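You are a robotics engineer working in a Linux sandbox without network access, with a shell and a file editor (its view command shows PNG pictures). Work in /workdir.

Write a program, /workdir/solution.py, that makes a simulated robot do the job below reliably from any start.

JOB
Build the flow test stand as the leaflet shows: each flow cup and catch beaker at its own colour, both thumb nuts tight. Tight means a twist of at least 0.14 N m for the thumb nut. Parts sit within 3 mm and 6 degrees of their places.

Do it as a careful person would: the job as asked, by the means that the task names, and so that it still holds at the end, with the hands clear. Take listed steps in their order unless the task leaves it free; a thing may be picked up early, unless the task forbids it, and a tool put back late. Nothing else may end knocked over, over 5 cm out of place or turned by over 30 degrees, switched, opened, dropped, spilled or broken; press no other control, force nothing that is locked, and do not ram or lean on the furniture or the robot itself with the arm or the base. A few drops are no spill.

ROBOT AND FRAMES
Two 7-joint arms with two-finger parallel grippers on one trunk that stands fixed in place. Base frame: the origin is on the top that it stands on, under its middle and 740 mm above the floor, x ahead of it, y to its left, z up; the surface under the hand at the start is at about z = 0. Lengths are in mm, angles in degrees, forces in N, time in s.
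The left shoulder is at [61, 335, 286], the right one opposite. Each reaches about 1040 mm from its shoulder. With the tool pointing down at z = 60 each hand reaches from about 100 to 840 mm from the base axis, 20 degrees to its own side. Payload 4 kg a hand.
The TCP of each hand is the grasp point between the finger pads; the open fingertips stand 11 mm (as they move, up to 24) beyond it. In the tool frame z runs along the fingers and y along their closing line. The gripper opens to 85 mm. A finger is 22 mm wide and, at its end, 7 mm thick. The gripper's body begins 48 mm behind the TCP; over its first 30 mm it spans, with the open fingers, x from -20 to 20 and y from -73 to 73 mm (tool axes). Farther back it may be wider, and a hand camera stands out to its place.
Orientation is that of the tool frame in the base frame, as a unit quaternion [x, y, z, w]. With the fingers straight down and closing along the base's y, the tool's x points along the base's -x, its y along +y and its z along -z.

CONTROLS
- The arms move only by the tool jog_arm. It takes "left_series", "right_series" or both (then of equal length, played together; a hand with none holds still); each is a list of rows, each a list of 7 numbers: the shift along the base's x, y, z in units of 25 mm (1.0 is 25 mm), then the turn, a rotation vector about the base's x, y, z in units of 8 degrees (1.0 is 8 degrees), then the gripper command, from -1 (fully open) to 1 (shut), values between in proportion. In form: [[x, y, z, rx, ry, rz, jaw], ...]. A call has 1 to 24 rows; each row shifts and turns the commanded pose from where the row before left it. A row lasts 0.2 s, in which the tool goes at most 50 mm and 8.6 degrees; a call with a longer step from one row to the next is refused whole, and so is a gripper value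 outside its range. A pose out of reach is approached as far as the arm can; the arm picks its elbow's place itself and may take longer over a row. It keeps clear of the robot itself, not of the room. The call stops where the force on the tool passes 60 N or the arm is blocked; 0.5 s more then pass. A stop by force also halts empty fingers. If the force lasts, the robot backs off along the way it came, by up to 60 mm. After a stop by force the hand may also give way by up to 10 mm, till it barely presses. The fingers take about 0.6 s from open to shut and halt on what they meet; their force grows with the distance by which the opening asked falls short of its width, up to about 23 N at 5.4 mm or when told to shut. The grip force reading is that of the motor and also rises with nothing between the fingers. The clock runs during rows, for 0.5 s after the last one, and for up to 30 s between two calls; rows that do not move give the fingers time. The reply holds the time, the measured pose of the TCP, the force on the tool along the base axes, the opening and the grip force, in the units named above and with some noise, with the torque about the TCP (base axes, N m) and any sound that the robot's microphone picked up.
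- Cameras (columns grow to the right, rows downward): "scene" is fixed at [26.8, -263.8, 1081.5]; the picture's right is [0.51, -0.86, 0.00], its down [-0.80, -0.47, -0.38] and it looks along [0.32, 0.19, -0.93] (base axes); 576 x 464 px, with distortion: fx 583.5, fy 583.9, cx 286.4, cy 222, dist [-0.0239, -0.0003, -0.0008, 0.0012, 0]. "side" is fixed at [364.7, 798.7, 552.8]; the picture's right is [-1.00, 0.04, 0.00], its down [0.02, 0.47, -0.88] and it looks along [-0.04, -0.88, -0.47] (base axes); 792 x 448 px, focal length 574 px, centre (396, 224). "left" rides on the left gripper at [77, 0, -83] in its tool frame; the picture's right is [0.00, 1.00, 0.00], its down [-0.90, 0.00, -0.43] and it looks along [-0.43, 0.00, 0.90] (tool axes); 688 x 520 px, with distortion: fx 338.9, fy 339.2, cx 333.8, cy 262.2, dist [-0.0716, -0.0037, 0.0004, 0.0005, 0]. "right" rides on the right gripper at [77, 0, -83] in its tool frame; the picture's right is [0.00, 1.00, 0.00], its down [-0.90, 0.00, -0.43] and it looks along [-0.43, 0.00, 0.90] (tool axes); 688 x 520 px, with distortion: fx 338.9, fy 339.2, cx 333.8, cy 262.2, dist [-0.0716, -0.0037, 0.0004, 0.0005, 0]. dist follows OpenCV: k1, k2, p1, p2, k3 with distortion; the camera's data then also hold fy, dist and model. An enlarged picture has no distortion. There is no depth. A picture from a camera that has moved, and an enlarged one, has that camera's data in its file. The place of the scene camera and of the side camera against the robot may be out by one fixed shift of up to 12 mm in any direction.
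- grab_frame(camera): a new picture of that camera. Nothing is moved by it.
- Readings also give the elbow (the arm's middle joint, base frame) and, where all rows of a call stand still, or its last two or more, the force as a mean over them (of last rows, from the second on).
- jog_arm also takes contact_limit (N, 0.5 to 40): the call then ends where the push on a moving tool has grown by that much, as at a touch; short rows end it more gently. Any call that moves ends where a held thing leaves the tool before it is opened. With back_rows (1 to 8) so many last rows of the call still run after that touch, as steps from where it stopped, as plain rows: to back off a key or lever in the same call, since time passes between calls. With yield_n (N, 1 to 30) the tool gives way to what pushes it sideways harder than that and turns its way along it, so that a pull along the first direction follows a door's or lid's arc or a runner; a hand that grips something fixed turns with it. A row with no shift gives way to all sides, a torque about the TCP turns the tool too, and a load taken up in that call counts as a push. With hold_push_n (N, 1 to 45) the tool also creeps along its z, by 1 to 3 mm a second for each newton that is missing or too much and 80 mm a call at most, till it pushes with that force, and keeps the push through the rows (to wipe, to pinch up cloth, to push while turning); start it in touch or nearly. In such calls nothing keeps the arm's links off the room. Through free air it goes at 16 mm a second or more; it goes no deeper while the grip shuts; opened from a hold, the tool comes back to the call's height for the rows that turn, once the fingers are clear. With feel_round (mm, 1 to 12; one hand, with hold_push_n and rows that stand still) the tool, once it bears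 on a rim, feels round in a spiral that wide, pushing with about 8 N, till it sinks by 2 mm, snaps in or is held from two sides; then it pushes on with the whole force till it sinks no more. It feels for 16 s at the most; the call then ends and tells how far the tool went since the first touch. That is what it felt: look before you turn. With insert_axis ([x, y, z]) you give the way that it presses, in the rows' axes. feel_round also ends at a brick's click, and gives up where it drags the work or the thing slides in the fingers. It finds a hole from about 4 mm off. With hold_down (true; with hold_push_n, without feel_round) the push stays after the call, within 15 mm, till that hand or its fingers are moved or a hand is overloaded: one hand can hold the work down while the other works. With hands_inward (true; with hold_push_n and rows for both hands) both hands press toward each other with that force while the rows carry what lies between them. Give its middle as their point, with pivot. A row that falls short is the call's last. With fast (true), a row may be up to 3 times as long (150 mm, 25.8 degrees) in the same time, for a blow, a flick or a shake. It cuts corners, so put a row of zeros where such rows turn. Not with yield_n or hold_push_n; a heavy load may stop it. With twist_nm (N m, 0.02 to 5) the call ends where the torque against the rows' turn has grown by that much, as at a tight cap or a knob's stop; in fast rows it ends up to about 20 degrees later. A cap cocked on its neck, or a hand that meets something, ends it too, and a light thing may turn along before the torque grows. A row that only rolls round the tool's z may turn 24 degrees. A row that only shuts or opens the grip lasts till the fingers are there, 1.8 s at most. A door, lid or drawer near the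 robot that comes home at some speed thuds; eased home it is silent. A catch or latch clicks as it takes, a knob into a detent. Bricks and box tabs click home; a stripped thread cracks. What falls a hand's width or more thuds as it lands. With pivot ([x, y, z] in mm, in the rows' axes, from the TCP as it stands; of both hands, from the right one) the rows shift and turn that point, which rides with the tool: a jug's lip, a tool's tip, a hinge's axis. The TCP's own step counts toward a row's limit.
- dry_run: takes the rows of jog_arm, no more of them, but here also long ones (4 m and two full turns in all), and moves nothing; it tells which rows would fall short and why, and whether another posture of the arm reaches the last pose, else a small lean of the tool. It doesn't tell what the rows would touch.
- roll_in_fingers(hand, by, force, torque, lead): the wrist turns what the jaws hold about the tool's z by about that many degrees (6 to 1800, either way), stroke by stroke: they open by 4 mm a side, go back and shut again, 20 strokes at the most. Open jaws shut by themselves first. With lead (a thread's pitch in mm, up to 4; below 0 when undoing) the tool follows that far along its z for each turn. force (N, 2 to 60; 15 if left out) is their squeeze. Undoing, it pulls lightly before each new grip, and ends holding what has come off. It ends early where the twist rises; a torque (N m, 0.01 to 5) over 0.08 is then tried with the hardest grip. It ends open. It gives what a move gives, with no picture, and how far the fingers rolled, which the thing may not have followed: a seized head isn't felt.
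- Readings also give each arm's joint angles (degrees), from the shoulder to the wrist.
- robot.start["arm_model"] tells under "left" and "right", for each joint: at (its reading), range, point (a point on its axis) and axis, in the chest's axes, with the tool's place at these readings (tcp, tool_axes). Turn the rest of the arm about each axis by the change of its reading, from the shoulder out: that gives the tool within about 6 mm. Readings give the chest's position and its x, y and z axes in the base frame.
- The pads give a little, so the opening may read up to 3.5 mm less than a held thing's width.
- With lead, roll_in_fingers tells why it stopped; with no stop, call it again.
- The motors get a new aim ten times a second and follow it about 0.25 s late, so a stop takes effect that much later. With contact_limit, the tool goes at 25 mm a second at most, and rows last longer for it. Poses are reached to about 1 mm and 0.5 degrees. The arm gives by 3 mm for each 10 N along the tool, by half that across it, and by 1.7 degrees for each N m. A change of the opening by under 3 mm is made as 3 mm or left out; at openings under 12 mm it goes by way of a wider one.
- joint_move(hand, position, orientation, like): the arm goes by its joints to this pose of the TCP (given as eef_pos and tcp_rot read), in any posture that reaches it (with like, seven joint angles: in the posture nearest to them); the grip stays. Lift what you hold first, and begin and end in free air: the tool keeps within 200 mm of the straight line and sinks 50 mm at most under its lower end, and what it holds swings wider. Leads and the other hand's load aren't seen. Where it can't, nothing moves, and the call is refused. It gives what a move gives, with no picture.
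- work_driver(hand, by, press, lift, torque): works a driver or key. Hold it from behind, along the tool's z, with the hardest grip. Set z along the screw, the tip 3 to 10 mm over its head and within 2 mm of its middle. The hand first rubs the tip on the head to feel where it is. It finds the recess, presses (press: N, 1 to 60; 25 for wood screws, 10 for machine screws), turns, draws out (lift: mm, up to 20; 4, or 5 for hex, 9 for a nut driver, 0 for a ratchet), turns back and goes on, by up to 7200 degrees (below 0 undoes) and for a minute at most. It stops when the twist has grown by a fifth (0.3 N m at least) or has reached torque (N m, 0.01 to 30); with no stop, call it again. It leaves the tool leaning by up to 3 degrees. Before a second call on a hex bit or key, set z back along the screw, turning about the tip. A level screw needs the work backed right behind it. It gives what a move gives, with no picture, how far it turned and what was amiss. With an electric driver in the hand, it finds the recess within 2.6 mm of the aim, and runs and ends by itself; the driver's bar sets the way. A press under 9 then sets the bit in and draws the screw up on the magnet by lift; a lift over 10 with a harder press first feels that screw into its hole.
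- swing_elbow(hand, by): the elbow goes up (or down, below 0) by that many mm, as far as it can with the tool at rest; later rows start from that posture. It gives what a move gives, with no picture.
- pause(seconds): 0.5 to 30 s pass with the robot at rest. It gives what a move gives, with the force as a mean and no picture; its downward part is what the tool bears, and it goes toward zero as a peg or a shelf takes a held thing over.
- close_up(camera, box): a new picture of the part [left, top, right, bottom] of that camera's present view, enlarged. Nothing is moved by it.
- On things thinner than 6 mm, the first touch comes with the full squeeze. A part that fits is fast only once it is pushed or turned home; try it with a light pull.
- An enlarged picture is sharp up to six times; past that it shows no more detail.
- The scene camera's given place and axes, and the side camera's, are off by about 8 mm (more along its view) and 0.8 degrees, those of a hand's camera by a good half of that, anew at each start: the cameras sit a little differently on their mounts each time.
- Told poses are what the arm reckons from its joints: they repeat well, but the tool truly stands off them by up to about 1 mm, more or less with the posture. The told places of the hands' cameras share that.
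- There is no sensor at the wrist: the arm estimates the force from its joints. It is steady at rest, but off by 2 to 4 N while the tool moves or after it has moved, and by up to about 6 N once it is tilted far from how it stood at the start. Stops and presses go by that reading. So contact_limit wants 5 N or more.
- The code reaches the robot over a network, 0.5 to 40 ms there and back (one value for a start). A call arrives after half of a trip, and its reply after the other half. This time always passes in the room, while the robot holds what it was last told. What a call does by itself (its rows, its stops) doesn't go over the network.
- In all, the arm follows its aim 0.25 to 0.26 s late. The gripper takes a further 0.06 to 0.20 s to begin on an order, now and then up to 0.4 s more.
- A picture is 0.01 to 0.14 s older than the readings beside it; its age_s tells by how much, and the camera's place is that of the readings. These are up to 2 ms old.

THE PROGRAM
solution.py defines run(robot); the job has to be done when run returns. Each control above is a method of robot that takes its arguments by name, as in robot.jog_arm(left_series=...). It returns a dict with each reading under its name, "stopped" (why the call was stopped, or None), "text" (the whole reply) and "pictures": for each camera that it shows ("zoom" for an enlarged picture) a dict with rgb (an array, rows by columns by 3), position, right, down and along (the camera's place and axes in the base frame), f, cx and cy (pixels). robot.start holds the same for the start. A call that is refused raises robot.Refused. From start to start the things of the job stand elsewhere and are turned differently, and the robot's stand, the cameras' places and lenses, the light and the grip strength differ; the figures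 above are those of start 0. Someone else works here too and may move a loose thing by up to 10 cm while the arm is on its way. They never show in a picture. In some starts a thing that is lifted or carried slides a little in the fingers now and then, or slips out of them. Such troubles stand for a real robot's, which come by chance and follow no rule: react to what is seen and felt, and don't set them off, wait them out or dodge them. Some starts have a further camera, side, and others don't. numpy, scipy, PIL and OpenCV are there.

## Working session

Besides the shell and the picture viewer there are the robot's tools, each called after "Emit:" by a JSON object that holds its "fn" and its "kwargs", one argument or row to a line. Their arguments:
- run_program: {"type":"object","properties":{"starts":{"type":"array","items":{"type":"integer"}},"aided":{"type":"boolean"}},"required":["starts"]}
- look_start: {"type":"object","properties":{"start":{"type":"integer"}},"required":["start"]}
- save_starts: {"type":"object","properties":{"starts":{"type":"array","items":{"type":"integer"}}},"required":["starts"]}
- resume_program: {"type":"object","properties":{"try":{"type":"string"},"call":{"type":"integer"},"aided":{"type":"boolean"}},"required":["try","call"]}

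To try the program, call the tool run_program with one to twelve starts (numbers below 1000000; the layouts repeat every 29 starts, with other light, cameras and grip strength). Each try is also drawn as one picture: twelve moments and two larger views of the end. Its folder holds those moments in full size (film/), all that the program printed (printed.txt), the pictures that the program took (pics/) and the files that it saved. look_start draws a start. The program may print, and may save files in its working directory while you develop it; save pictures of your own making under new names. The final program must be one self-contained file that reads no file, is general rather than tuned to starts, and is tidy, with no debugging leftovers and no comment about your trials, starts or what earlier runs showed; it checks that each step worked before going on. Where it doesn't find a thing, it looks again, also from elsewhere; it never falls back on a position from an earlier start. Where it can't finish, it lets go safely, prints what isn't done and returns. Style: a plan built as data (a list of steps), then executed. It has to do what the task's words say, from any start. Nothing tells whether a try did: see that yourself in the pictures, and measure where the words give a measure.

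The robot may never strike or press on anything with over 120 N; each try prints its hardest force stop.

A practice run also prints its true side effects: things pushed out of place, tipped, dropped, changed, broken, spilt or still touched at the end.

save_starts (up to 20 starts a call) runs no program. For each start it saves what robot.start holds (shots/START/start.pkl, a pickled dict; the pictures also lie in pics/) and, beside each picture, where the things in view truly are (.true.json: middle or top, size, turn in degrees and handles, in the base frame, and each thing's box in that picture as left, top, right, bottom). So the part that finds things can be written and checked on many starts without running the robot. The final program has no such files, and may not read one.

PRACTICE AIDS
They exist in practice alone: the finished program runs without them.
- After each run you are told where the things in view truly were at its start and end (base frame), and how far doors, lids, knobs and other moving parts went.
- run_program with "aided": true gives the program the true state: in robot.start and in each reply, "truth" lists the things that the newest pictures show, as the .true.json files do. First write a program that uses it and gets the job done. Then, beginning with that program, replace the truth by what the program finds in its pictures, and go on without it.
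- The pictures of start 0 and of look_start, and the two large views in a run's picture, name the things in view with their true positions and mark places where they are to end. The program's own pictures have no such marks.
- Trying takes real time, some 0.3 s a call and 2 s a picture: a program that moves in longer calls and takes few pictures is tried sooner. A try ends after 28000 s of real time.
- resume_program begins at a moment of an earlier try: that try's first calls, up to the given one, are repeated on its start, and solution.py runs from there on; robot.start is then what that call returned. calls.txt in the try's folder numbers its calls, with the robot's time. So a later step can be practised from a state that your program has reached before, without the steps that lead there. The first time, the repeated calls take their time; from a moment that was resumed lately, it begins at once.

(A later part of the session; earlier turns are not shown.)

```bash
cd /workdir && wc -l src/*.py
```

```text
   272 src/a_geometry.py
   141 src/b_kit.py
   115 src/c_arm.py
   105 src/d_view.py
   126 src/e_fit.py
   266 src/f_find.py
   293 src/g_motion.py
   193 src/h_plan.py
   468 src/i_build.py
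  1979 total
```

```bash
cd /workdir && cat src/a_*.py src/b_*.py
```

```text
"""Builds the flow test stand from its loose parts.

Every part and fixture is modelled as a few boxes and turned solids. The same models serve to find
the parts in the pictures of the hand cameras and to keep the arms clear of everything. PLAN lists
the steps of the leaflet; run() works through it and checks each step before it begins the next.
Lengths are in mm and angles in degrees. A pose is a 4 x 4 matrix in the robot's base frame.
"""
from collections import Counter, namedtuple
from dataclasses import dataclass
from functools import lru_cache
from itertools import islice, product

import cv2
import numpy as np
from scipy import ndimage
from scipy.optimize import least_squares
from scipy.sparse.csgraph import dijkstra
from scipy.spatial.transform import Rotation


# ---------------------------------------------------------------------------------------------
# Poses and solids
# ---------------------------------------------------------------------------------------------

X, Y, Z = np.eye(3)


def frame(rotation=np.eye(3), position=(0, 0, 0)):
    """Poses from rotations and positions; both broadcast."""
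    rotation, position = np.asarray(rotation, float), np.asarray(position, float)
    pose = np.zeros(np.broadcast_shapes(rotation.shape[:-2], position.shape[:-1]) + (4, 4))
    pose[..., :3, :3], pose[..., :3, 3], pose[..., 3, 3] = rotation, position, 1
    return pose


def shift(offset):
    return frame(position=offset)


def turn(axis, degrees):
    """Poses that turn about a unit axis through the origin; both broadcast."""
    skew = np.cross(np.eye(3), np.asarray(axis, float)[..., None, :])
    angle = np.radians(np.asarray(degrees, float))[..., None, None]
    return frame(np.eye(3) + np.sin(angle) * skew + (1 - np.cos(angle)) * skew @ skew)


def inverse(pose):
    back = np.swapaxes(pose[..., :3, :3], -1, -2)
    return frame(back, -(back @ pose[..., :3, 3:])[..., 0])


def apply(pose, points):
    """Points (n x 3) carried by a pose, or by each pose of a stack."""
    return points @ np.swapaxes(pose[..., :3, :3], -1, -2) + pose[..., None, :3, 3]


def displaced(pose, motion):
    """The pose shifted by motion[:3] and turned about its own origin by the rotation vector motion[3:]."""
    return frame(Rotation.from_rotvec(motion[3:], degrees=True).as_matrix() @ pose[:3, :3], pose[:3, 3] + motion[:3])


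def motion_between(start, end):
    """The motion with which displaced() takes one pose to another."""
    turned = Rotation.from_matrix(end[:3, :3] @ start[:3, :3].T).as_rotvec(degrees=True)
    return np.concatenate([end[:3, 3] - start[:3, 3], turned])


def norm(vectors):
    return np.sqrt(np.einsum("...i,...i->...", vectors, vectors))


def unit(vectors):
    return vectors / np.maximum(norm(vectors), 1e-9)[..., None]


def angle_between(a, b):
    return np.degrees(np.arccos(np.clip(np.sum(unit(a) * unit(b), -1), -1, 1)))


def spread(low, high, step):
    """Evenly spaced values from low to high, at most a step apart."""
    return np.linspace(low, high, int(np.ceil(abs(high - low) / step - 1e-6)) + 1)


def middles(low, high, step):
    """The middles of equal pieces from low to high, each at most a step long."""
    ends = spread(low, high, step)
    return (ends[1:] + ends[:-1]) / 2 if len(ends) > 1 else ends


def grid(*values):
    return np.stack(np.meshgrid(*values, indexing="ij"), -1).reshape(-1, len(values))


def within(columns, corners, margin):
    """The indices of the points, given as three rows of coordinates, that are near the box around the corners."""
    low, high = corners.min(0) - margin, corners.max(0) + margin
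    near = np.flatnonzero((columns[1] >= low[1]) & (columns[1] <= high[1]))
    for axis in (0, 2):
        values = columns[axis][near]
        near = near[(values >= low[axis]) & (values <= high[axis])]
    return near


class Box:
    """A box, given by its ranges in x, y and z."""

    def __init__(self, x, y, z):
        self.low, self.high = np.sort(np.array([x, y, z], float)).T
        self.corners = grid(*zip(self.low, self.high))

    def distance(self, points):
        beyond = np.maximum(self.low - points, points - self.high)
        deepest = np.maximum(np.maximum(beyond[..., 0], beyond[..., 1]), beyond[..., 2])
        return norm(np.maximum(beyond, 0)) + np.minimum(deepest, 0)

    def skin(self, step):
        points = grid(*(spread(low, high, step) for low, high in zip(self.low, self.high)))
        return points[self.distance(points) > -1e-6]

    def spheres(self):
        """Rows of centre and radius that fill the box."""
        radius = min(self.high - self.low) / 2
        centres = grid(*(spread(low + radius, high - radius, 1.5 * radius) for low, high in zip(self.low, self.high)))
        return np.vstack([np.insert(centres, 3, radius, 1), np.insert(self.corners, 3, 0, 1)])

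    def outline(self, eye, step):
        """Points on the edges of the faces that look toward the eye, and the edges' directions."""
        points, tangents = [np.empty((0, 3))], [np.empty((0, 3))]
        for axis in np.flatnonzero(self.high - self.low > 2):
            others = [i for i in range(3) if i != axis]
            for corner in np.unique(self.corners[self.corners[:, axis] == self.low[axis]], axis=0):
                facing = [eye[i] < corner[i] == self.low[i] or eye[i] > corner[i] == self.high[i] for i in others]
                if any(facing):
                    along = middles(0, self.high[axis] - self.low[axis], step)
                    points.append(corner + np.outer(along, np.eye(3)[axis]))
                    tangents.append(np.tile(np.eye(3)[axis], (len(along), 1)))
        return np.vstack(points), np.vstack(tangents)


class Lathe:
    """A solid turned about an upright axis; its section is a polygon of (radius, z), anticlockwise."""

    CELL, BORDER = 0.25, 6

    def __init__(self, section, at=(0, 0)):
        self.section, self.at = np.array(section, float), np.array([*at, 0.0])
        (_, bottom), (radius, top) = self.section.min(0), self.section.max(0)
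        self.corners = Box((-radius, radius), (-radius, radius), (bottom, top)).corners + self.at
        self.origin = np.array([0, bottom - self.BORDER])
        self.extent = np.array([radius + self.BORDER, top + self.BORDER]) - self.origin
        filled = np.zeros(np.rint(self.extent[::-1] / self.CELL).astype(int) + 1, np.uint8)
        cv2.fillPoly(filled, [np.rint((self.section - self.origin) / self.CELL).astype(np.int32)], 1)
        inside = np.maximum(ndimage.distance_transform_edt(filled) - 1, 0)
        self.distances = (ndimage.distance_transform_edt(1 - filled) - inside) * self.CELL

    def distance(self, points):
        radius = np.hypot(points[..., 0] - self.at[0], points[..., 1] - self.at[1])
        height = points[..., 2] - self.origin[1]
        column, row = np.minimum(radius, self.extent[0]), np.clip(height, 0, self.extent[1])
        known = self.distances[(row / self.CELL + 0.5).astype(int), (column / self.CELL + 0.5).astype(int)]
        return known + np.hypot(radius - column, height - row)

    def _points(self, radius, height, angle):
        return np.stack(np.broadcast_arrays(radius * np.cos(angle), radius * np.sin(angle), height), -1) + self.at

    def _sides(self):
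        return zip(self.section, np.roll(self.section, -1, 0))

    def skin(self, step):
        rings = [a + (b - a) * share for a, b in self._sides() if max(a[0], b[0]) > 0
                 for share in spread(0, 1, step / max(norm(b - a), 1e-6))[:-1]]
        return np.vstack([self._points(r, z, middles(0, 2 * np.pi, min(1.6, step / max(r, 1)))) for r, z in rings])

    def outline(self, eye, step):
        """Points on the circular edges and on the silhouette from the eye, and their directions."""
        points, tangents = [np.empty((0, 3))], [np.empty((0, 3))]
        eye = eye - self.at
        for (r0, z0), (r1, z1) in self._sides():
            if r0 > 1:
                angle = middles(0, 2 * np.pi, step / r0)
                points.append(self._points(r0, z0, angle))
                tangents.append(np.stack([-np.sin(angle), np.cos(angle), 0 * angle], -1))
            if z1 - z0 > 2:
                cosine = (r0 + (eye[2] - z0) * (r1 - r0) / (z1 - z0)) / max(np.hypot(eye[0], eye[1]), 1e-6)
                for side in (-1, 1) if abs(cosine) < 0.98 else ():
                    angle = np.arctan2(eye[1], eye[0]) + side * np.arccos(cosine)
                    start, end = self._points(r0, z0, angle), self._points(r1, z1, angle)
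                    share = middles(0, 1, step / norm(end - start))
                    points.append(start + np.outer(share, end - start))
                    tangents.append(np.tile(unit(end - start), (len(share), 1)))
        return np.vstack(points), np.vstack(tangents)


class Balls:
    """A union of spheres."""

    def __init__(self, centres, radii):
        self.centres, self.radii = centres, radii
        self.corners = np.vstack([centres - radii[:, None], centres + radii[:, None]])

    def distance(self, points):
        return np.min([norm(points - centre) - radius for centre, radius in zip(self.centres, self.radii)], 0)


def tube(inner, outer, bottom, top, at=(0, 0)):
    return Lathe([(inner, bottom), (outer, bottom), (outer, top), (inner, top)], at)


def circle(radius, z, at=(0, 0)):
    return Lathe([(radius, z)], at)


class Shape:
    """A union of solids. Its lines are further edges that can be seen on it but take up no room."""

    def __init__(self, *solids, lines=()):
        self.solids, self.lines = solids, tuple(lines)
        corners = np.vstack([solid.corners for solid in solids])
        self.bounds = Box(*zip(corners.min(0), corners.max(0)))

    def distance(self, points, horizon):
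        """The distance of each point from the shape where that is under the horizon, else the horizon or more."""
        if len(self.solids) == 1:
            return self.solids[0].distance(points)
        distances, columns = np.full(len(points), float(horizon)), np.ascontiguousarray(points.T)
        for solid in self.solids:
            near = within(columns, solid.corners, horizon)
            if len(near):
                distances[near] = np.minimum(distances[near], solid.distance(points[near]))
        return distances

    @lru_cache(None)
    def skin(self, step):
        return np.vstack([solid.skin(step) for solid in self.solids])

    def outline(self, eye, step):
        """The edge points that the shape itself does not hide from the eye, and their directions."""
        edges = [part.outline(eye, step) for part in self.solids + self.lines]
        points, tangents = (np.vstack(column) for column in zip(*edges))
        rays = points[:, None] + unit(eye - points)[:, None] * np.arange(1.2, 60, 1.2)[:, None]
        seen = self.distance(rays.reshape(-1, 3), 0).reshape(rays.shape[:2]).min(1) > -0.2
        return points[seen], tangents[seen]


@dataclass(eq=False)
class Thing:
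    shape: Shape
    pose: np.ndarray

    @property
    def position(self):
        return self.pose[:3, 3]


def clearance(things, points, radii=0.0, horizon=30.0):
    """How far each point (or sphere) is from the nearest thing, counted up to the horizon."""
    radii = np.broadcast_to(radii, points.shape[:-1])
    gaps = np.full(radii.shape, float(horizon))
    for group in (radii <= 10, radii > 10):
        if group.any():
            centres, reach = points[group], horizon + radii[group].max()
            columns, distances = np.ascontiguousarray(centres.T), np.full(len(centres), reach)
            low, high = columns.min(1) - reach, columns.max(1) + reach
            for thing in things:
                corners = apply(thing.pose, thing.shape.bounds.corners)
                if (corners.min(0) < high).all() and (corners.max(0) > low).all():
                    near = within(columns, corners, reach)
                    local = apply(inverse(thing.pose), centres[near])
                    distances[near] = np.minimum(distances[near], thing.shape.distance(local, reach))
            gaps[group] = np.minimum(distances - radii[group], horizon)
    return gaps


# ---------------------------------------------------------------------------------------------
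# The kit. Places are given in the stand's frame: its origin lies on the table under the middle of
# the four rings, x points to the leaflet and y to the left. A part's frame has z up when built in.
# ---------------------------------------------------------------------------------------------

BOARD_TOP, BASE_TOP, BRIDGE_TOP = 9.0, 23.0, 123.0
STATIONS = {"purple": 87.0, "green": 29.0, "orange": -29.0, "blue": -87.0}
LEFT, RIGHT = 142.0, -142.0
SLOT_X, SQUARE_X, FRONT_RING_X = 44.8, -48.5, -64.4


def ring(inner, outer, height, at):
    top = BASE_TOP + height
    return Lathe([(inner, BASE_TOP), (outer, BASE_TOP), (outer, top), (inner + 1.8, top), (inner, top - 2.5)], at)


def walls(middle, half, thickness, z):
    """Four walls around a rectangular hollow."""
    (x, y), (a, b) = middle, half
    return ([Box((x + side * a, x + side * (a + thickness)), (y - b - thickness, y + b + thickness), z) for side in (-1, 1)]
            + [Box((x - a - thickness, x + a + thickness), (y + side * b, y + side * (b + thickness)), z) for side in (-1, 1)])


def slot(side):
    z = (BASE_TOP, 38)
    return ([Box((SLOT_X + wall * 1.7, SLOT_X + wall * 6), (side * 70, side * 100.5), z) for wall in (-1, 1)]
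            + [Box((SLOT_X - 6, SLOT_X + 6), (side * 100.5, side * 105), z)])


SLAB = Box((-90, 59.3), (-165, 165), (BOARD_TOP, BASE_TOP))
RINGS = {colour: ring(18.1, 22.85, 5, (0, y)) for colour, y in STATIONS.items()}
SQUARES = {colour: Box((SQUARE_X - 15, SQUARE_X + 15), (y - 15, y + 15), (BASE_TOP, BASE_TOP))
           for colour, y in STATIONS.items()}
BLACK_SEATS = [*(wall for y in (LEFT, RIGHT) for wall in walls((0, y), (20.45, 8.35), 3.9, (BASE_TOP, 38))), *slot(1), *slot(-1),
               *(ring(15.15, 19.75, 6.5, (FRONT_RING_X, y)) for y in (LEFT, RIGHT))]
BASE = Shape(SLAB, *RINGS.values(), *BLACK_SEATS, lines=SQUARES.values())

TABLE = Box((-400, 400), (-600, 600), (-40, 0))
BOARD = Box((-145, 195), (-440, 440), (0, BOARD_TOP))
HOLDER_ROW = (-89, -13, 63, 139)
HOLDERS = [*(tube(19.5, 25.5, BOARD_TOP, 41, (x, 235)) for x in HOLDER_ROW),
           *(tube(5.5, 13, BOARD_TOP, 39, (x, 315)) for x in HOLDER_ROW),
           *(Box((108, 182), (y - 6, y + 6), (BOARD_TOP, 19)) for y in (-115, 115)),
           *(Box((-45, 95), (-390 + side * 2, -390 + side * 9), (BOARD_TOP, 24.5)) for side in (-1, 1)),
           *walls((45, -315), (21, 9), 5, (BOARD_TOP, 22)), *walls((135, -315), (21, 9), 5, (BOARD_TOP, 22))]


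def furniture(stand):
    """All that stands fixed around the stand, by name."""
    def fixed(*solids, pose=frame()):
        return Thing(Shape(*solids), stand @ pose)

    return {"table": fixed(TABLE), "board": fixed(BOARD), "base": Thing(BASE, stand), "holders": fixed(*HOLDERS),
            "leaflet": fixed(Box((0, 5), (-217, 217), (0, 316)), pose=shift((205, 0, 0)) @ turn(Y, 30)),
            "leaflet's foot": fixed(Box((205, 400), (-217, 217), (0, 4))),
            "back wall": fixed(Box((400, 500), (-700, 300), (0, 1500))),
            "sill": fixed(Box((400, 600), (300, 900), (0, 140)), Box((335, 400), (250, 900), (85, 140))),
            "right wall": fixed(Box((-700, 500), (-720, -615), (0, 1500)))}


Band = namedtuple("Band", "low high width spin", defaults=[0])


@dataclass(eq=False)
class Kind:
    """What is known of a kind of part.

    rests: the attitudes in which it may be found, up to a turn about the vertical; it is safe in the first few.
    bands: the stretches of its z axis where it may be gripped, with its width there along the spun y axis.
    entry: how far it is lowered from the mouth of its seat; it is let go when it is still short of home by so much.
    flips: the turns that leave it looking the same; a round part may also spin freely about its axis.
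    painted: the solids that show its colour. A mirroring part shows it on its upper face alone.
    """
    name: str
    shape: Shape
    rests: np.ndarray
    safe_rests: int
    bands: list
    entry: float
    short: float = 0.0
    round: bool = True
    flips: tuple = ()
    painted: Shape = None
    mirrors: bool = False

    @property
    def is_long(self):
        return self.shape.bounds.high.max() > 90


BOX_FLIPS = (turn(Z, 180), turn(X, 180), turn(Y, 180))
BEAKER = Kind("catch beaker", Shape(Lathe([(0, -21), (17, -21), (19.9, 21), (18.4, 21), (15.3, -18), (0, -18)])),
              rests=turn(Y, [0, 86, 22, 45, 180]), safe_rests=2, bands=[Band(-4, 21, 39.5), Band(-21, -4, 36.5)], entry=5)
CUP = Kind("flow cup", Shape(Lathe([(2, -28), (3.2, -28), (3.2, -24), (19, -12), (19, 2), (23.7, 2), (23.7, 5), (19, 5),
                                    (19, 28), (17, 28), (16, 26), (16, -12), (2, -12)])),
           rests=turn(Y, [45, 100, 0, 22, 75, 180]), safe_rests=2, bands=[Band(7, 28, 38), Band(-12, 0, 38)], entry=30)
PLUNGER = Kind("plunger", Shape(Lathe([(0, -37), (2, -37), (5, -33), (5, -29), (3, -29), (3, -7.5), (15.5, -7.5), (15.5, 1),
                                       (3, 1), (3, 19.5), (9, 19.5), (9, 37), (0, 37)])),
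               rests=turn(Y, [99, 0, 20, 45, 70, 85, 114, 180]), safe_rests=1,
               bands=[Band(19.5, 37, 18), Band(-7.5, 1, 31)], entry=42,
               painted=Shape(tube(0, 15.5, -7.5, 1), tube(0, 9, 19.5, 37), tube(0, 4, -37, -29)))
LEG = Kind("leg", Shape(Box((-20, 20), (-8, 8), (-57, 35)), tube(0, 2.75, 35, 57)),
           rests=np.array([frame(), turn(X, 90), turn(Y, 90)]), safe_rests=3,
           bands=[Band(-57, 35, 16), Band(-57, 35, 40, 90)], entry=15,
           round=False, flips=(turn(Z, 180),), painted=Shape(Box((-20, 20), (-8, 8), (-57, 35))), mirrors=True)
BRIDGE = Kind("bridge", Shape(Box((-27, 27), (-158, 158), (-4, 4)),
                              lines=[*(circle(19.65, 4, (0, y)) for y in STATIONS.values()),
                                     *(circle(3.65, 4, (0, y)) for y in (LEFT, RIGHT))]),
              rests=np.array([frame(), shift(10 * Z)]), safe_rests=1, bands=[Band(-4, 4, 54, 90)], entry=22,
              round=False, flips=BOX_FLIPS)
PLATE = Kind("ruled plate", Shape(Box((-1.5, 1.5), (-99.5, 99.5), (-35, 35))),
             rests=turn(Y, [0, 90]), safe_rests=0, bands=[Band(10, 35, 3, 90)], entry=15, round=False, flips=BOX_FLIPS)
NUT = Kind("thumb nut", Shape(Lathe([(3.5, -7.5), (7.7, -7.5), (7.7, -2.6), (13.2, -2.6), (13.2, 7.5), (3.5, 7.5)])),
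           rests=turn(Y, [0, 90, 22, 180]), safe_rests=2, bands=[Band(-2.5, 7.5, 26.5)], entry=7, short=7)
LEVEL = Kind("level", Shape(tube(0, 14.8, -8, 8), lines=[circle(5, 8), circle(3, 8)]),
             rests=turn(Y, [0, 90, 22, 180]), safe_rests=2, bands=[Band(-8, 8, 29.5)], entry=3.5, short=3)
TIMER = Kind("sand timer", Shape(tube(0, 13, -37.5, -28.5), tube(0, 11.8, -28.5, 28.5), tube(0, 13, 28.5, 37.5)),
             rests=turn(Y, [0, 90, 20, 80]), safe_rests=2, bands=[Band(28.5, 37.5, 26), Band(-26, 26, 23.6)], entry=6.5,
             flips=(turn(X, 180),), painted=Shape(tube(0, 13, -37.5, -28.5), tube(0, 13, 28.5, 37.5)))


@dataclass(eq=False)
class Part:
    """A loose part. Its pose is None for as long as it is not known where it is."""
    kind: Kind
    colour: str
    pose: np.ndarray = None
    last_seen: np.ndarray = None

    def forget(self):
        self.last_seen, self.pose = self.position, None

    @property
    def shape(self):
        return self.kind.shape

    @property
    def position(self):
        return self.pose[:3, 3]
```

```bash
cd /workdir && cat src/c_*.py src/d_*.py src/e_*.py
```

```text
# ---------------------------------------------------------------------------------------------
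# The robot's body
# ---------------------------------------------------------------------------------------------

FULL_OPENING = 85.0
JOINT_MARGIN = 7.0
POLE = Thing(Shape(tube(0, 55, 0, 1100), Box((0, 85), (-45, 45), (0, 150)), Box((-200, 700), (-500, 500), (980, 1500))),
             frame())
BEHIND_POLE = Thing(Shape(Box((-900, 0), (-5, 5), (0, 1100))), frame())


def fingertip(opening):
    """How far the fingertips stand beyond the TCP; they swing forward as they close."""
    return 24.3 - 57.15 + np.sqrt(57.15 ** 2 - (opening / 2 - 4.9) ** 2)


@lru_cache(None)
def gripper(opening):
    """The fingers and the palm, in the tool frame."""
    half, tip = opening / 2, fingertip(opening)
    finger = [((-11, 11), (half, half + 7), (tip - 37, tip)),
              ((-8, 8), (half + 7, half + 14), (tip - 45, tip - 6)),
              ((-14, 14), (half, half + 33), (tip - 62, tip - 43)),
              ((-19, 19), (min(half + 18, 50), max(half + 32, 70)), (tip - 95, tip - 52))]
    return Shape(*(Box(x, side * np.array(y), z) for x, y, z in finger for side in (-1, 1)),
                 Box((-20, 20), (-42, 42), (-95, -48)))


@lru_cache(None)
def gripper_spheres(opening):
    """The whole hand with its camera and wrist, as rows of centre and radius in the tool frame."""
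    fittings = (Box((62, 100), (-22, 22), (-122, -84)), Box((-56, -30), (-18, 18), (-127, -82)),
                Box((30, 85), (-45, 45), (-170, -130)))
    wrist = [(0, 0, z, 42) for z in range(-125, -250, -25)]
    return np.vstack([solid.spheres() for solid in gripper(opening).solids + fittings] + wrist)


class Arm:
    """Kinematics of one arm. Postures are rows of seven joint angles."""

    SWIVELS = (0, 20, -20, 45, -45)

    def __init__(self, start, side):
        model = start["arm_model"][side]
        chest = frame(np.transpose(start["chest axes"]), start["chest position"])
        self.limits = np.array(model["range"], float).T
        self.reference = np.array(model["at"], float)
        self.points = apply(chest, np.array(model["point"]))
        self.axes = unit(np.array(model["axis"]) @ chest[:3, :3].T)
        self.tool = chest @ frame(Rotation.from_matrix(np.transpose(model["tool_axes"])).as_matrix(), model["tcp"])
        points, axes, tool = self.forward(np.zeros(7))
        self.signs = np.sign([axes[i, 1 if i % 2 else 2] for i in range(7)])
        self.straight_tool = frame(tool[:3, :3])
        self.shoulder = np.array([*points[0, :2], points[1, 2]])
        self.upper, self.fore, self.wrist = np.diff([points[1, 2], points[3, 2], points[5, 2], tool[2, 3]])
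        self.column = Thing(Shape(tube(0, 56, 0, self.shoulder[2] + 55, self.shoulder[:2])), frame())

    def forward(self, postures):
        """The joints' points and axes, and the tool's pose."""
        turns = turn(self.axes, postures - self.reference)
        turns[..., :3, 3] = self.points - (turns[..., :3, :3] @ self.points[..., None])[..., 0]
        chain, points, axes = np.eye(4), [], []
        for i in range(7):
            chain = chain @ turns[..., i, :, :]
            points.append(chain[..., :3, :3] @ self.points[i] + chain[..., :3, 3])
            axes.append(chain[..., :3, :3] @ self.axes[i])
        return np.stack(points, -2), np.stack(axes, -2), chain @ self.tool

    def follow(self, postures, goals, rounds=6):
        """The postures next to the given ones that reach the goals, as jogging finds them; NaN where none does."""
        postures = np.array(np.broadcast_to(postures, goals.shape[:-2] + (7,)))
        for _ in range(rounds):
            points, axes, tool = self.forward(postures)
            twist = np.cross(tool[..., :3, :3], goals[..., :3, :3], axis=-2).sum(-1) / 2
            error = np.concatenate([(goals - tool)[..., :3, 3] / 300, twist], -1)
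            effect = np.concatenate([np.cross(axes, tool[..., None, :3, 3] - points) / 300, axes], -1)
            system = np.swapaxes(effect, -1, -2) @ effect + 1e-4 * np.eye(6)
            step = np.degrees(effect @ np.linalg.solve(system, error[..., None]))[..., 0]
            postures += step / np.maximum(abs(step).max(-1, keepdims=True) / 20, 1)
        return np.where((norm(error) < 0.01)[..., None], postures, np.nan)

    def rough_postures(self, goals):
        """Elbow-up postures for each goal, over the swivels and both ways of the wrist, good to a few degrees."""
        goals = goals[..., None, :, :]
        span = goals[..., :3, 3] - self.wrist * goals[..., :3, 2] - self.shoulder
        swivel = np.radians(self.SWIVELS)
        with np.errstate(invalid="ignore"):
            elbow = np.arccos((norm(span) ** 2 - self.upper ** 2 - self.fore ** 2) / (2 * self.upper * self.fore))
            ahead, aside = (self.fore * np.sin(elbow) * part(swivel) for part in (np.cos, np.sin))
            radial = np.sqrt(span[..., 0] ** 2 + span[..., 1] ** 2 - aside ** 2)
        lean = np.arctan2(radial, span[..., 2]) - np.arctan2(ahead, self.upper + self.fore * np.cos(elbow))
        heading = np.arctan2(span[..., 1], span[..., 0]) - np.arctan2(aside, radial)
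        arm = np.degrees(np.broadcast_arrays(heading, lean, swivel, elbow))
        forearm = turn(Z, arm[0]) @ turn(Y, arm[1]) @ turn(Z, arm[2]) @ turn(Y, arm[3])
        rest = inverse(forearm) @ goals @ self.straight_tool.T
        wrist = np.degrees([np.arctan2(rest[..., 1, 2], rest[..., 0, 2]), np.arccos(np.clip(rest[..., 2, 2], -1, 1)),
                            np.arctan2(rest[..., 2, 1], -rest[..., 2, 0])])
        flipped = [wrist[0] + 180, -wrist[1], wrist[2] + 180]
        angles = np.concatenate([np.stack([*arm, *way], -1) for way in (wrist, flipped)], -2)
        return (angles * self.signs + 180) % 360 - 180

    def margin(self, postures):
        """How far postures are from the joints' limits and from a stretched elbow or wrist."""
        room = np.minimum(postures - self.limits[0], self.limits[1] - postures).min(-1)
        return np.nan_to_num(np.minimum(room, abs(postures[..., [3, 5]]).min(-1) - 8), nan=-180)

    def link_spheres(self, postures):
        """Centres and radii of spheres along the upper arm, the forearm and the wrist."""
        points, _, tool = self.forward(postures)
        stations = [points[..., 1, :], points[..., 3, :], points[..., 5, :], tool[..., :3, 3] - 250 * tool[..., :3, 2]]
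        links = [(0, np.linspace(0.4, 1, 7), 56), (1, np.linspace(0.12, 1, 8), 52), (2, [0.5, 1], 46)]
        centres = [stations[i] + (stations[i + 1] - stations[i]) * share for i, shares, _ in links for share in shares]
        return np.stack(centres, -2), np.array([radius for _, shares, radius in links for _ in shares], float)


# ---------------------------------------------------------------------------------------------
# Pictures
# ---------------------------------------------------------------------------------------------

TINTS = {"purple": (125, 70, 150), "green": (45, 125, 85), "orange": (215, 105, 45), "blue": (60, 125, 180),
         "white": (205, 200, 190), "black": (55, 55, 55), "wood": (190, 160, 110)}


class View:
    """A picture and its camera. The hand that carries the camera tells its place best, and hides part of it."""

    def __init__(self, picture, hand=None):
        self.rgb, self.hand = picture["rgb"], hand
        axes = np.column_stack([picture["right"], picture["down"], picture["along"]])
        self.told = frame(Rotation.from_matrix(axes).as_matrix(), picture["position"])
        if hand:
            self.told = frame((self.told @ inverse(hand.told_camera))[:3, :3], hand.pose[:3, 3]) @ hand.told_camera
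        self.focal = np.array([picture["f"], picture.get("fy", picture["f"])])
        self.centre = np.array([picture["cx"], picture["cy"]]) - 0.5
        self.distortion = picture.get("dist", np.zeros(5))
        self.size = np.array(self.rgb.shape[1::-1])
        self.fingers = hand.fingers() if hand else None
        self.mask = None

    @property
    def pose(self):
        return self.told @ self.hand.mount if self.hand else self.told

    @property
    def eye(self):
        return self.pose[:3, 3]

    @property
    def hidden(self):
        """Which pixels the hand's own fingers cover, as its camera is now known to sit."""
        if self.mask is None or self.mask[0] is not self.hand.mount:
            self.mask = self.hand.mount, self.covered_by([self.fingers], 1.0)
        return self.mask[1]

    def move(self, motion):
        """Takes the picture to have been made from a pose that differs by this much."""
        self.told, self.fingers = motion @ self.told, Thing(self.fingers.shape, motion @ self.fingers.pose)

    def lens(self, local):
        """The pixels of points in the camera's frame; points behind it land far outside the picture."""
        depth = np.maximum(local[..., 2], 1e-3)
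        x, y = local[..., 0] / depth, local[..., 1] / depth
        k1, k2, p1, p2, k3 = (float(k) for k in self.distortion)
        r2 = np.minimum(x * x + y * y, 2.5)
        gain = 1 + r2 * (k1 + r2 * (k2 + r2 * k3)) + 2 * np.clip(p1 * y + p2 * x, -0.1, 0.1)
        return np.stack([x * gain + p2 * r2, y * gain + p1 * r2], -1) * self.focal + self.centre

    def project(self, points):
        return self.lens(apply(inverse(self.pose), points))

    def shows(self, pixels, border=0):
        return ((pixels >= border) & (pixels <= self.size - 1 - border)).all(-1)

    def sample(self, image, pixels):
        """The image's values at a two-dimensional array of pixels."""
        pixels = np.clip(pixels, -9, 9999).astype(np.float32)
        return cv2.remap(image, pixels[..., 0], pixels[..., 1], cv2.INTER_LINEAR, borderMode=cv2.BORDER_REPLICATE)

    def covered_by(self, things, grow=2.0):
        """Which pixels the things cover, each solid grown by so many mm."""
        mask = np.zeros(self.rgb.shape[:2], np.uint8)
        for thing, solid in ((thing, solid) for thing in things for solid in thing.shape.solids):
            local = apply(inverse(self.pose) @ thing.pose, solid.skin(max(np.ptp(solid.corners, axis=0)) / 8))
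            local = local[local[:, 2] > 8]
            if len(local):
                hull = cv2.convexHull(np.clip(self.lens(local), -4000, 4000).astype(np.int32))
                cv2.fillConvexPoly(mask, hull, 1)
                width = 2 * grow * self.focal[0] / max(np.median(local[:, 2]), 40)
                cv2.polylines(mask, [hull], True, 1, int(np.clip(width, 1, 200)))
        return mask.astype(bool)


def match_stand(view, yaws=range(-30, 31, 3)):
    """The stand's pose that best explains a picture, with how well it does (1 at best)."""
    cell = 3.0
    xs, ys = np.arange(-105, 75, cell), np.arange(-180, 180, cell)
    points = grid(xs, ys, [BASE_TOP])
    template = np.tile(TINTS["wood"], (len(points), 1))
    paints = [("white", SLAB), *RINGS.items(), *SQUARES.items(), *(("black", seat) for seat in BLACK_SEATS)]
    for colour, solid in paints:
        template[solid.distance(points) < 0.5] = TINTS[colour]

    def stressed(rgb):
        level = np.log(cv2.GaussianBlur(rgb.astype(np.float32), (0, 0), 1.2) + 20)
        return level - 0.7 * level.mean(-1, keepdims=True)

    template = stressed(template.reshape(len(xs), len(ys), 3))
    us, vs = np.arange(-50, 800, cell), np.arange(-750, 750, cell)
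    best = (0.0, frame())
    for yaw in yaws:
        pixels = view.project(apply(turn(Z, yaw), grid(us, vs, [BASE_TOP]))).reshape(len(us), len(vs), 2)
        top_view = np.where(view.shows(pixels)[..., None], view.sample(view.rgb, pixels), TINTS["wood"])
        top_view = stressed(top_view)
        scores = cv2.matchTemplate(top_view, template, cv2.TM_CCOEFF_NORMED)
        i, j = np.unravel_index(scores.argmax(), scores.shape)
        if scores[i, j] > best[0]:
            best = (float(scores[i, j]), turn(Z, yaw) @ shift((us[i] - xs[0], vs[j] - ys[0], 0)))
    return best


# ---------------------------------------------------------------------------------------------
# Fitting a model's edges to pictures
# ---------------------------------------------------------------------------------------------

Fit = namedtuple("Fit", "pose support edges information")
FREE = (30, 30, 30, 20, 20, 20)
RESTING = (20, 20, 1.5, 2, 2, 20)


def in_sight(eyes, points, things, margin=0.8, skip=3.0):
    """Whether the line from each point to its eye is free of the things, beyond its first few mm."""
    directions, lengths = unit(eyes - points), np.minimum(norm(eyes - points) - 15, 240)
    gone, free = np.full(len(points), skip), np.ones(len(points), bool)
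    for _ in range(30):
        going = np.flatnonzero(free & (gone < lengths))
        if not len(going):
            break
        gaps = clearance(things, points[going] + gone[going, None] * directions[going], 0, 25.0)
        free[going], gone[going] = gaps > margin, gone[going] + gaps + 2.5
    return free


def visible_edges(thing, view, blockers):
    """The thing's edge points and directions, in its own frame, that the view shows."""
    step = max(norm(thing.shape.bounds.high - thing.shape.bounds.low) / 90, 2.0)
    points, tangents = thing.shape.outline(apply(inverse(thing.pose), view.eye[None])[0], step)
    placed = apply(thing.pose, points)
    pixels = view.project(placed)
    seen = view.shows(pixels, 6)
    seen[seen] = ~view.hidden[tuple(pixels[seen, ::-1].astype(int).T)]
    seen[seen] = in_sight(view.eye, placed[seen], [blocker for blocker in blockers if blocker is not thing])
    return points[seen], tangents[seen]


def find_edges(view, points, tangents, reach):
    """Looks across each edge point for an edge in the picture, within reach (mm).

    Returns how far off it lies (mm), the direction in space that this is measured along, the edge's
    contrast and the size of a pixel there.
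    """
    pixels = view.project(points)
    along = unit(view.project(points + 0.3 * tangents) - pixels)
    across = along[:, ::-1] * [1, -1]
    normals = unit(np.cross(tangents, points - view.eye))
    scale = np.sum((view.project(points + normals) - pixels) * across, 1)
    normals, scale = normals * np.sign(scale)[:, None], abs(scale)
    step = np.maximum(reach * scale / 8, 0.7)
    offsets = np.arange(-13, 14) * step[:, None]
    strip = pixels[:, None] + offsets[..., None] * across[:, None]
    slide = (along * np.clip(0.6 * scale, 1, 4)[:, None])[:, None]
    level = np.log(sum(view.sample(view.rgb, strip + side * slide).astype(np.float32) for side in (-1, 0, 1)) + 45)
    slope = norm(level[:, 4:] + 2 * (level[:, 3:-1] - level[:, 1:-3]) - level[:, :-4]) / 4
    before, peak, after = slope[:, :-2], slope[:, 1:-1], slope[:, 2:]
    fraction = np.clip(0.5 * (before - after) / np.minimum(before + after - 2 * peak, -1e-6), -0.5, 0.5)
    misses = (offsets[:, 3:-3] + fraction * step[:, None]) / scale[:, None]
    nearness = np.exp(-(misses / np.maximum(reach, 1.5 / scale)[:, None]) ** 2)
    merit = np.where((peak >= before) & (peak > after), peak / (peak + 0.25) * nearness, 0)
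    best = np.arange(len(points)), merit.argmax(1)
    return misses[best], normals, np.where(merit[best] > 0, peak[best], 0), 1 / scale


def fit(thing, views, blockers=(), doubt=FREE, reaches=(5, 4, 3, 2, 1.3, 0.8), axes=np.eye(3)):
    """The pose near the thing's own at which its edges best meet those in the views.

    doubt says how far off the thing may be in shift and turn along the axes. The support of the result is
    the share of the visible edge points that are found in the pictures.
    """
    basis = np.kron(np.eye(2), axes)
    prior = basis @ np.diag(1 / np.square(doubt)) @ basis.T
    pose, support, count, information = thing.pose, 0.0, 0, np.zeros((6, 6))
    blockers = [blocker for blocker in blockers if blocker is not thing]
    for index, reach in enumerate(reaches):
        if index % 3 == 0:
            outlines = [(view, *visible_edges(Thing(thing.shape, pose), view, blockers)) for view in views]
            outlines = [outline for outline in outlines if len(outline[1]) > 5]
        if not outlines:
            return Fit(pose, 0.0, 0, np.zeros((6, 6)))
        found = [find_edges(view, apply(pose, points), tangents @ pose[:3, :3].T, reach)
                 for view, points, tangents in outlines]
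        misses, normals, contrast, pixel = (np.concatenate(column) for column in zip(*found))
        levers = np.vstack([points for _, points, _ in outlines]) @ pose[:3, :3].T
        effect = np.hstack([normals, np.radians(np.cross(levers, normals))])
        trust = contrast ** 2 / (contrast ** 2 + 0.06 ** 2) / (0.3 + pixel) ** 2
        drift, motion = motion_between(thing.pose, pose), np.zeros(6)
        for _ in range(4):
            left = (misses - effect @ motion) / np.maximum(0.4 * reach, 0.6 * pixel)
            weights = trust / (1 + left ** 2) ** 1.5
            information = effect.T @ (weights[:, None] * effect)
            motion = np.linalg.solve(information + prior, effect.T @ (weights * misses) - prior @ drift)
        pose = displaced(pose, motion)
        left = (misses - effect @ motion) / (0.5 + 0.7 * pixel)
        support, count = np.mean(np.clip(contrast / 0.1 - 0.4, 0, 1) * np.exp(-left ** 4)), len(misses)
    return Fit(pose, float(support), count, information)


def calibrate(hand, stand, turned, others=(), blockers=()):
    """Finds how a hand's camera truly sits. Returns the stand's pose and the least support of the turned views.

    The turned views show the base from one posture with only the wrist turned, so they share the arm's error.
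    """
    yaw = np.degrees(np.arctan2(stand[1, 0], stand[0, 0]))
    views = [*turned, *others]
    slacks = [(0.15, 0.02)] * len(turned) + [(0.8, 0.06)] * len(others)
    guesses = [stand] * len(views) if others else [match_stand(view, yaw + np.arange(-3, 4, 1.5))[1] for view in views]
    for reaches in ((6, 5, 4, 3, 2, 1.3), (2, 1.3, 0.8, 0.8)):
        fits = [fit(Thing(BASE, guess), [view], blockers, (30, 30, 10, 1, 1, 5), reaches)
                for view, guess in zip(views, guesses)]
        sightings = []
        for view, result, slack in zip(views, fits, slacks):
            if result.edges > 150 and result.support > 0.45:
                spreading = np.linalg.inv(result.information) + np.diag(np.repeat(slack, 3) ** 2)
                sightings.append((view, inverse(view.pose) @ result.pose, np.linalg.cholesky(np.linalg.inv(spreading)).T))

        def poses(unknowns):
            return displaced(frame(), unknowns[:6]), displaced(stand, np.insert(unknowns[6:], 2, [0, 0, 0]))

        def misses(unknowns):
            mount, base = poses(unknowns)
            return np.concatenate([unknowns[:6] / [10, 10, 10, 1, 1, 1]] + [
                weight @ motion_between(base, view.told @ mount @ sight) for view, sight, weight in sightings])

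        hand.mount, stand = poses(least_squares(misses, np.zeros(9), loss="soft_l1").x)
        guesses = [stand] * len(views)
    return stand, min(result.support for result in fits[:len(turned)])
```

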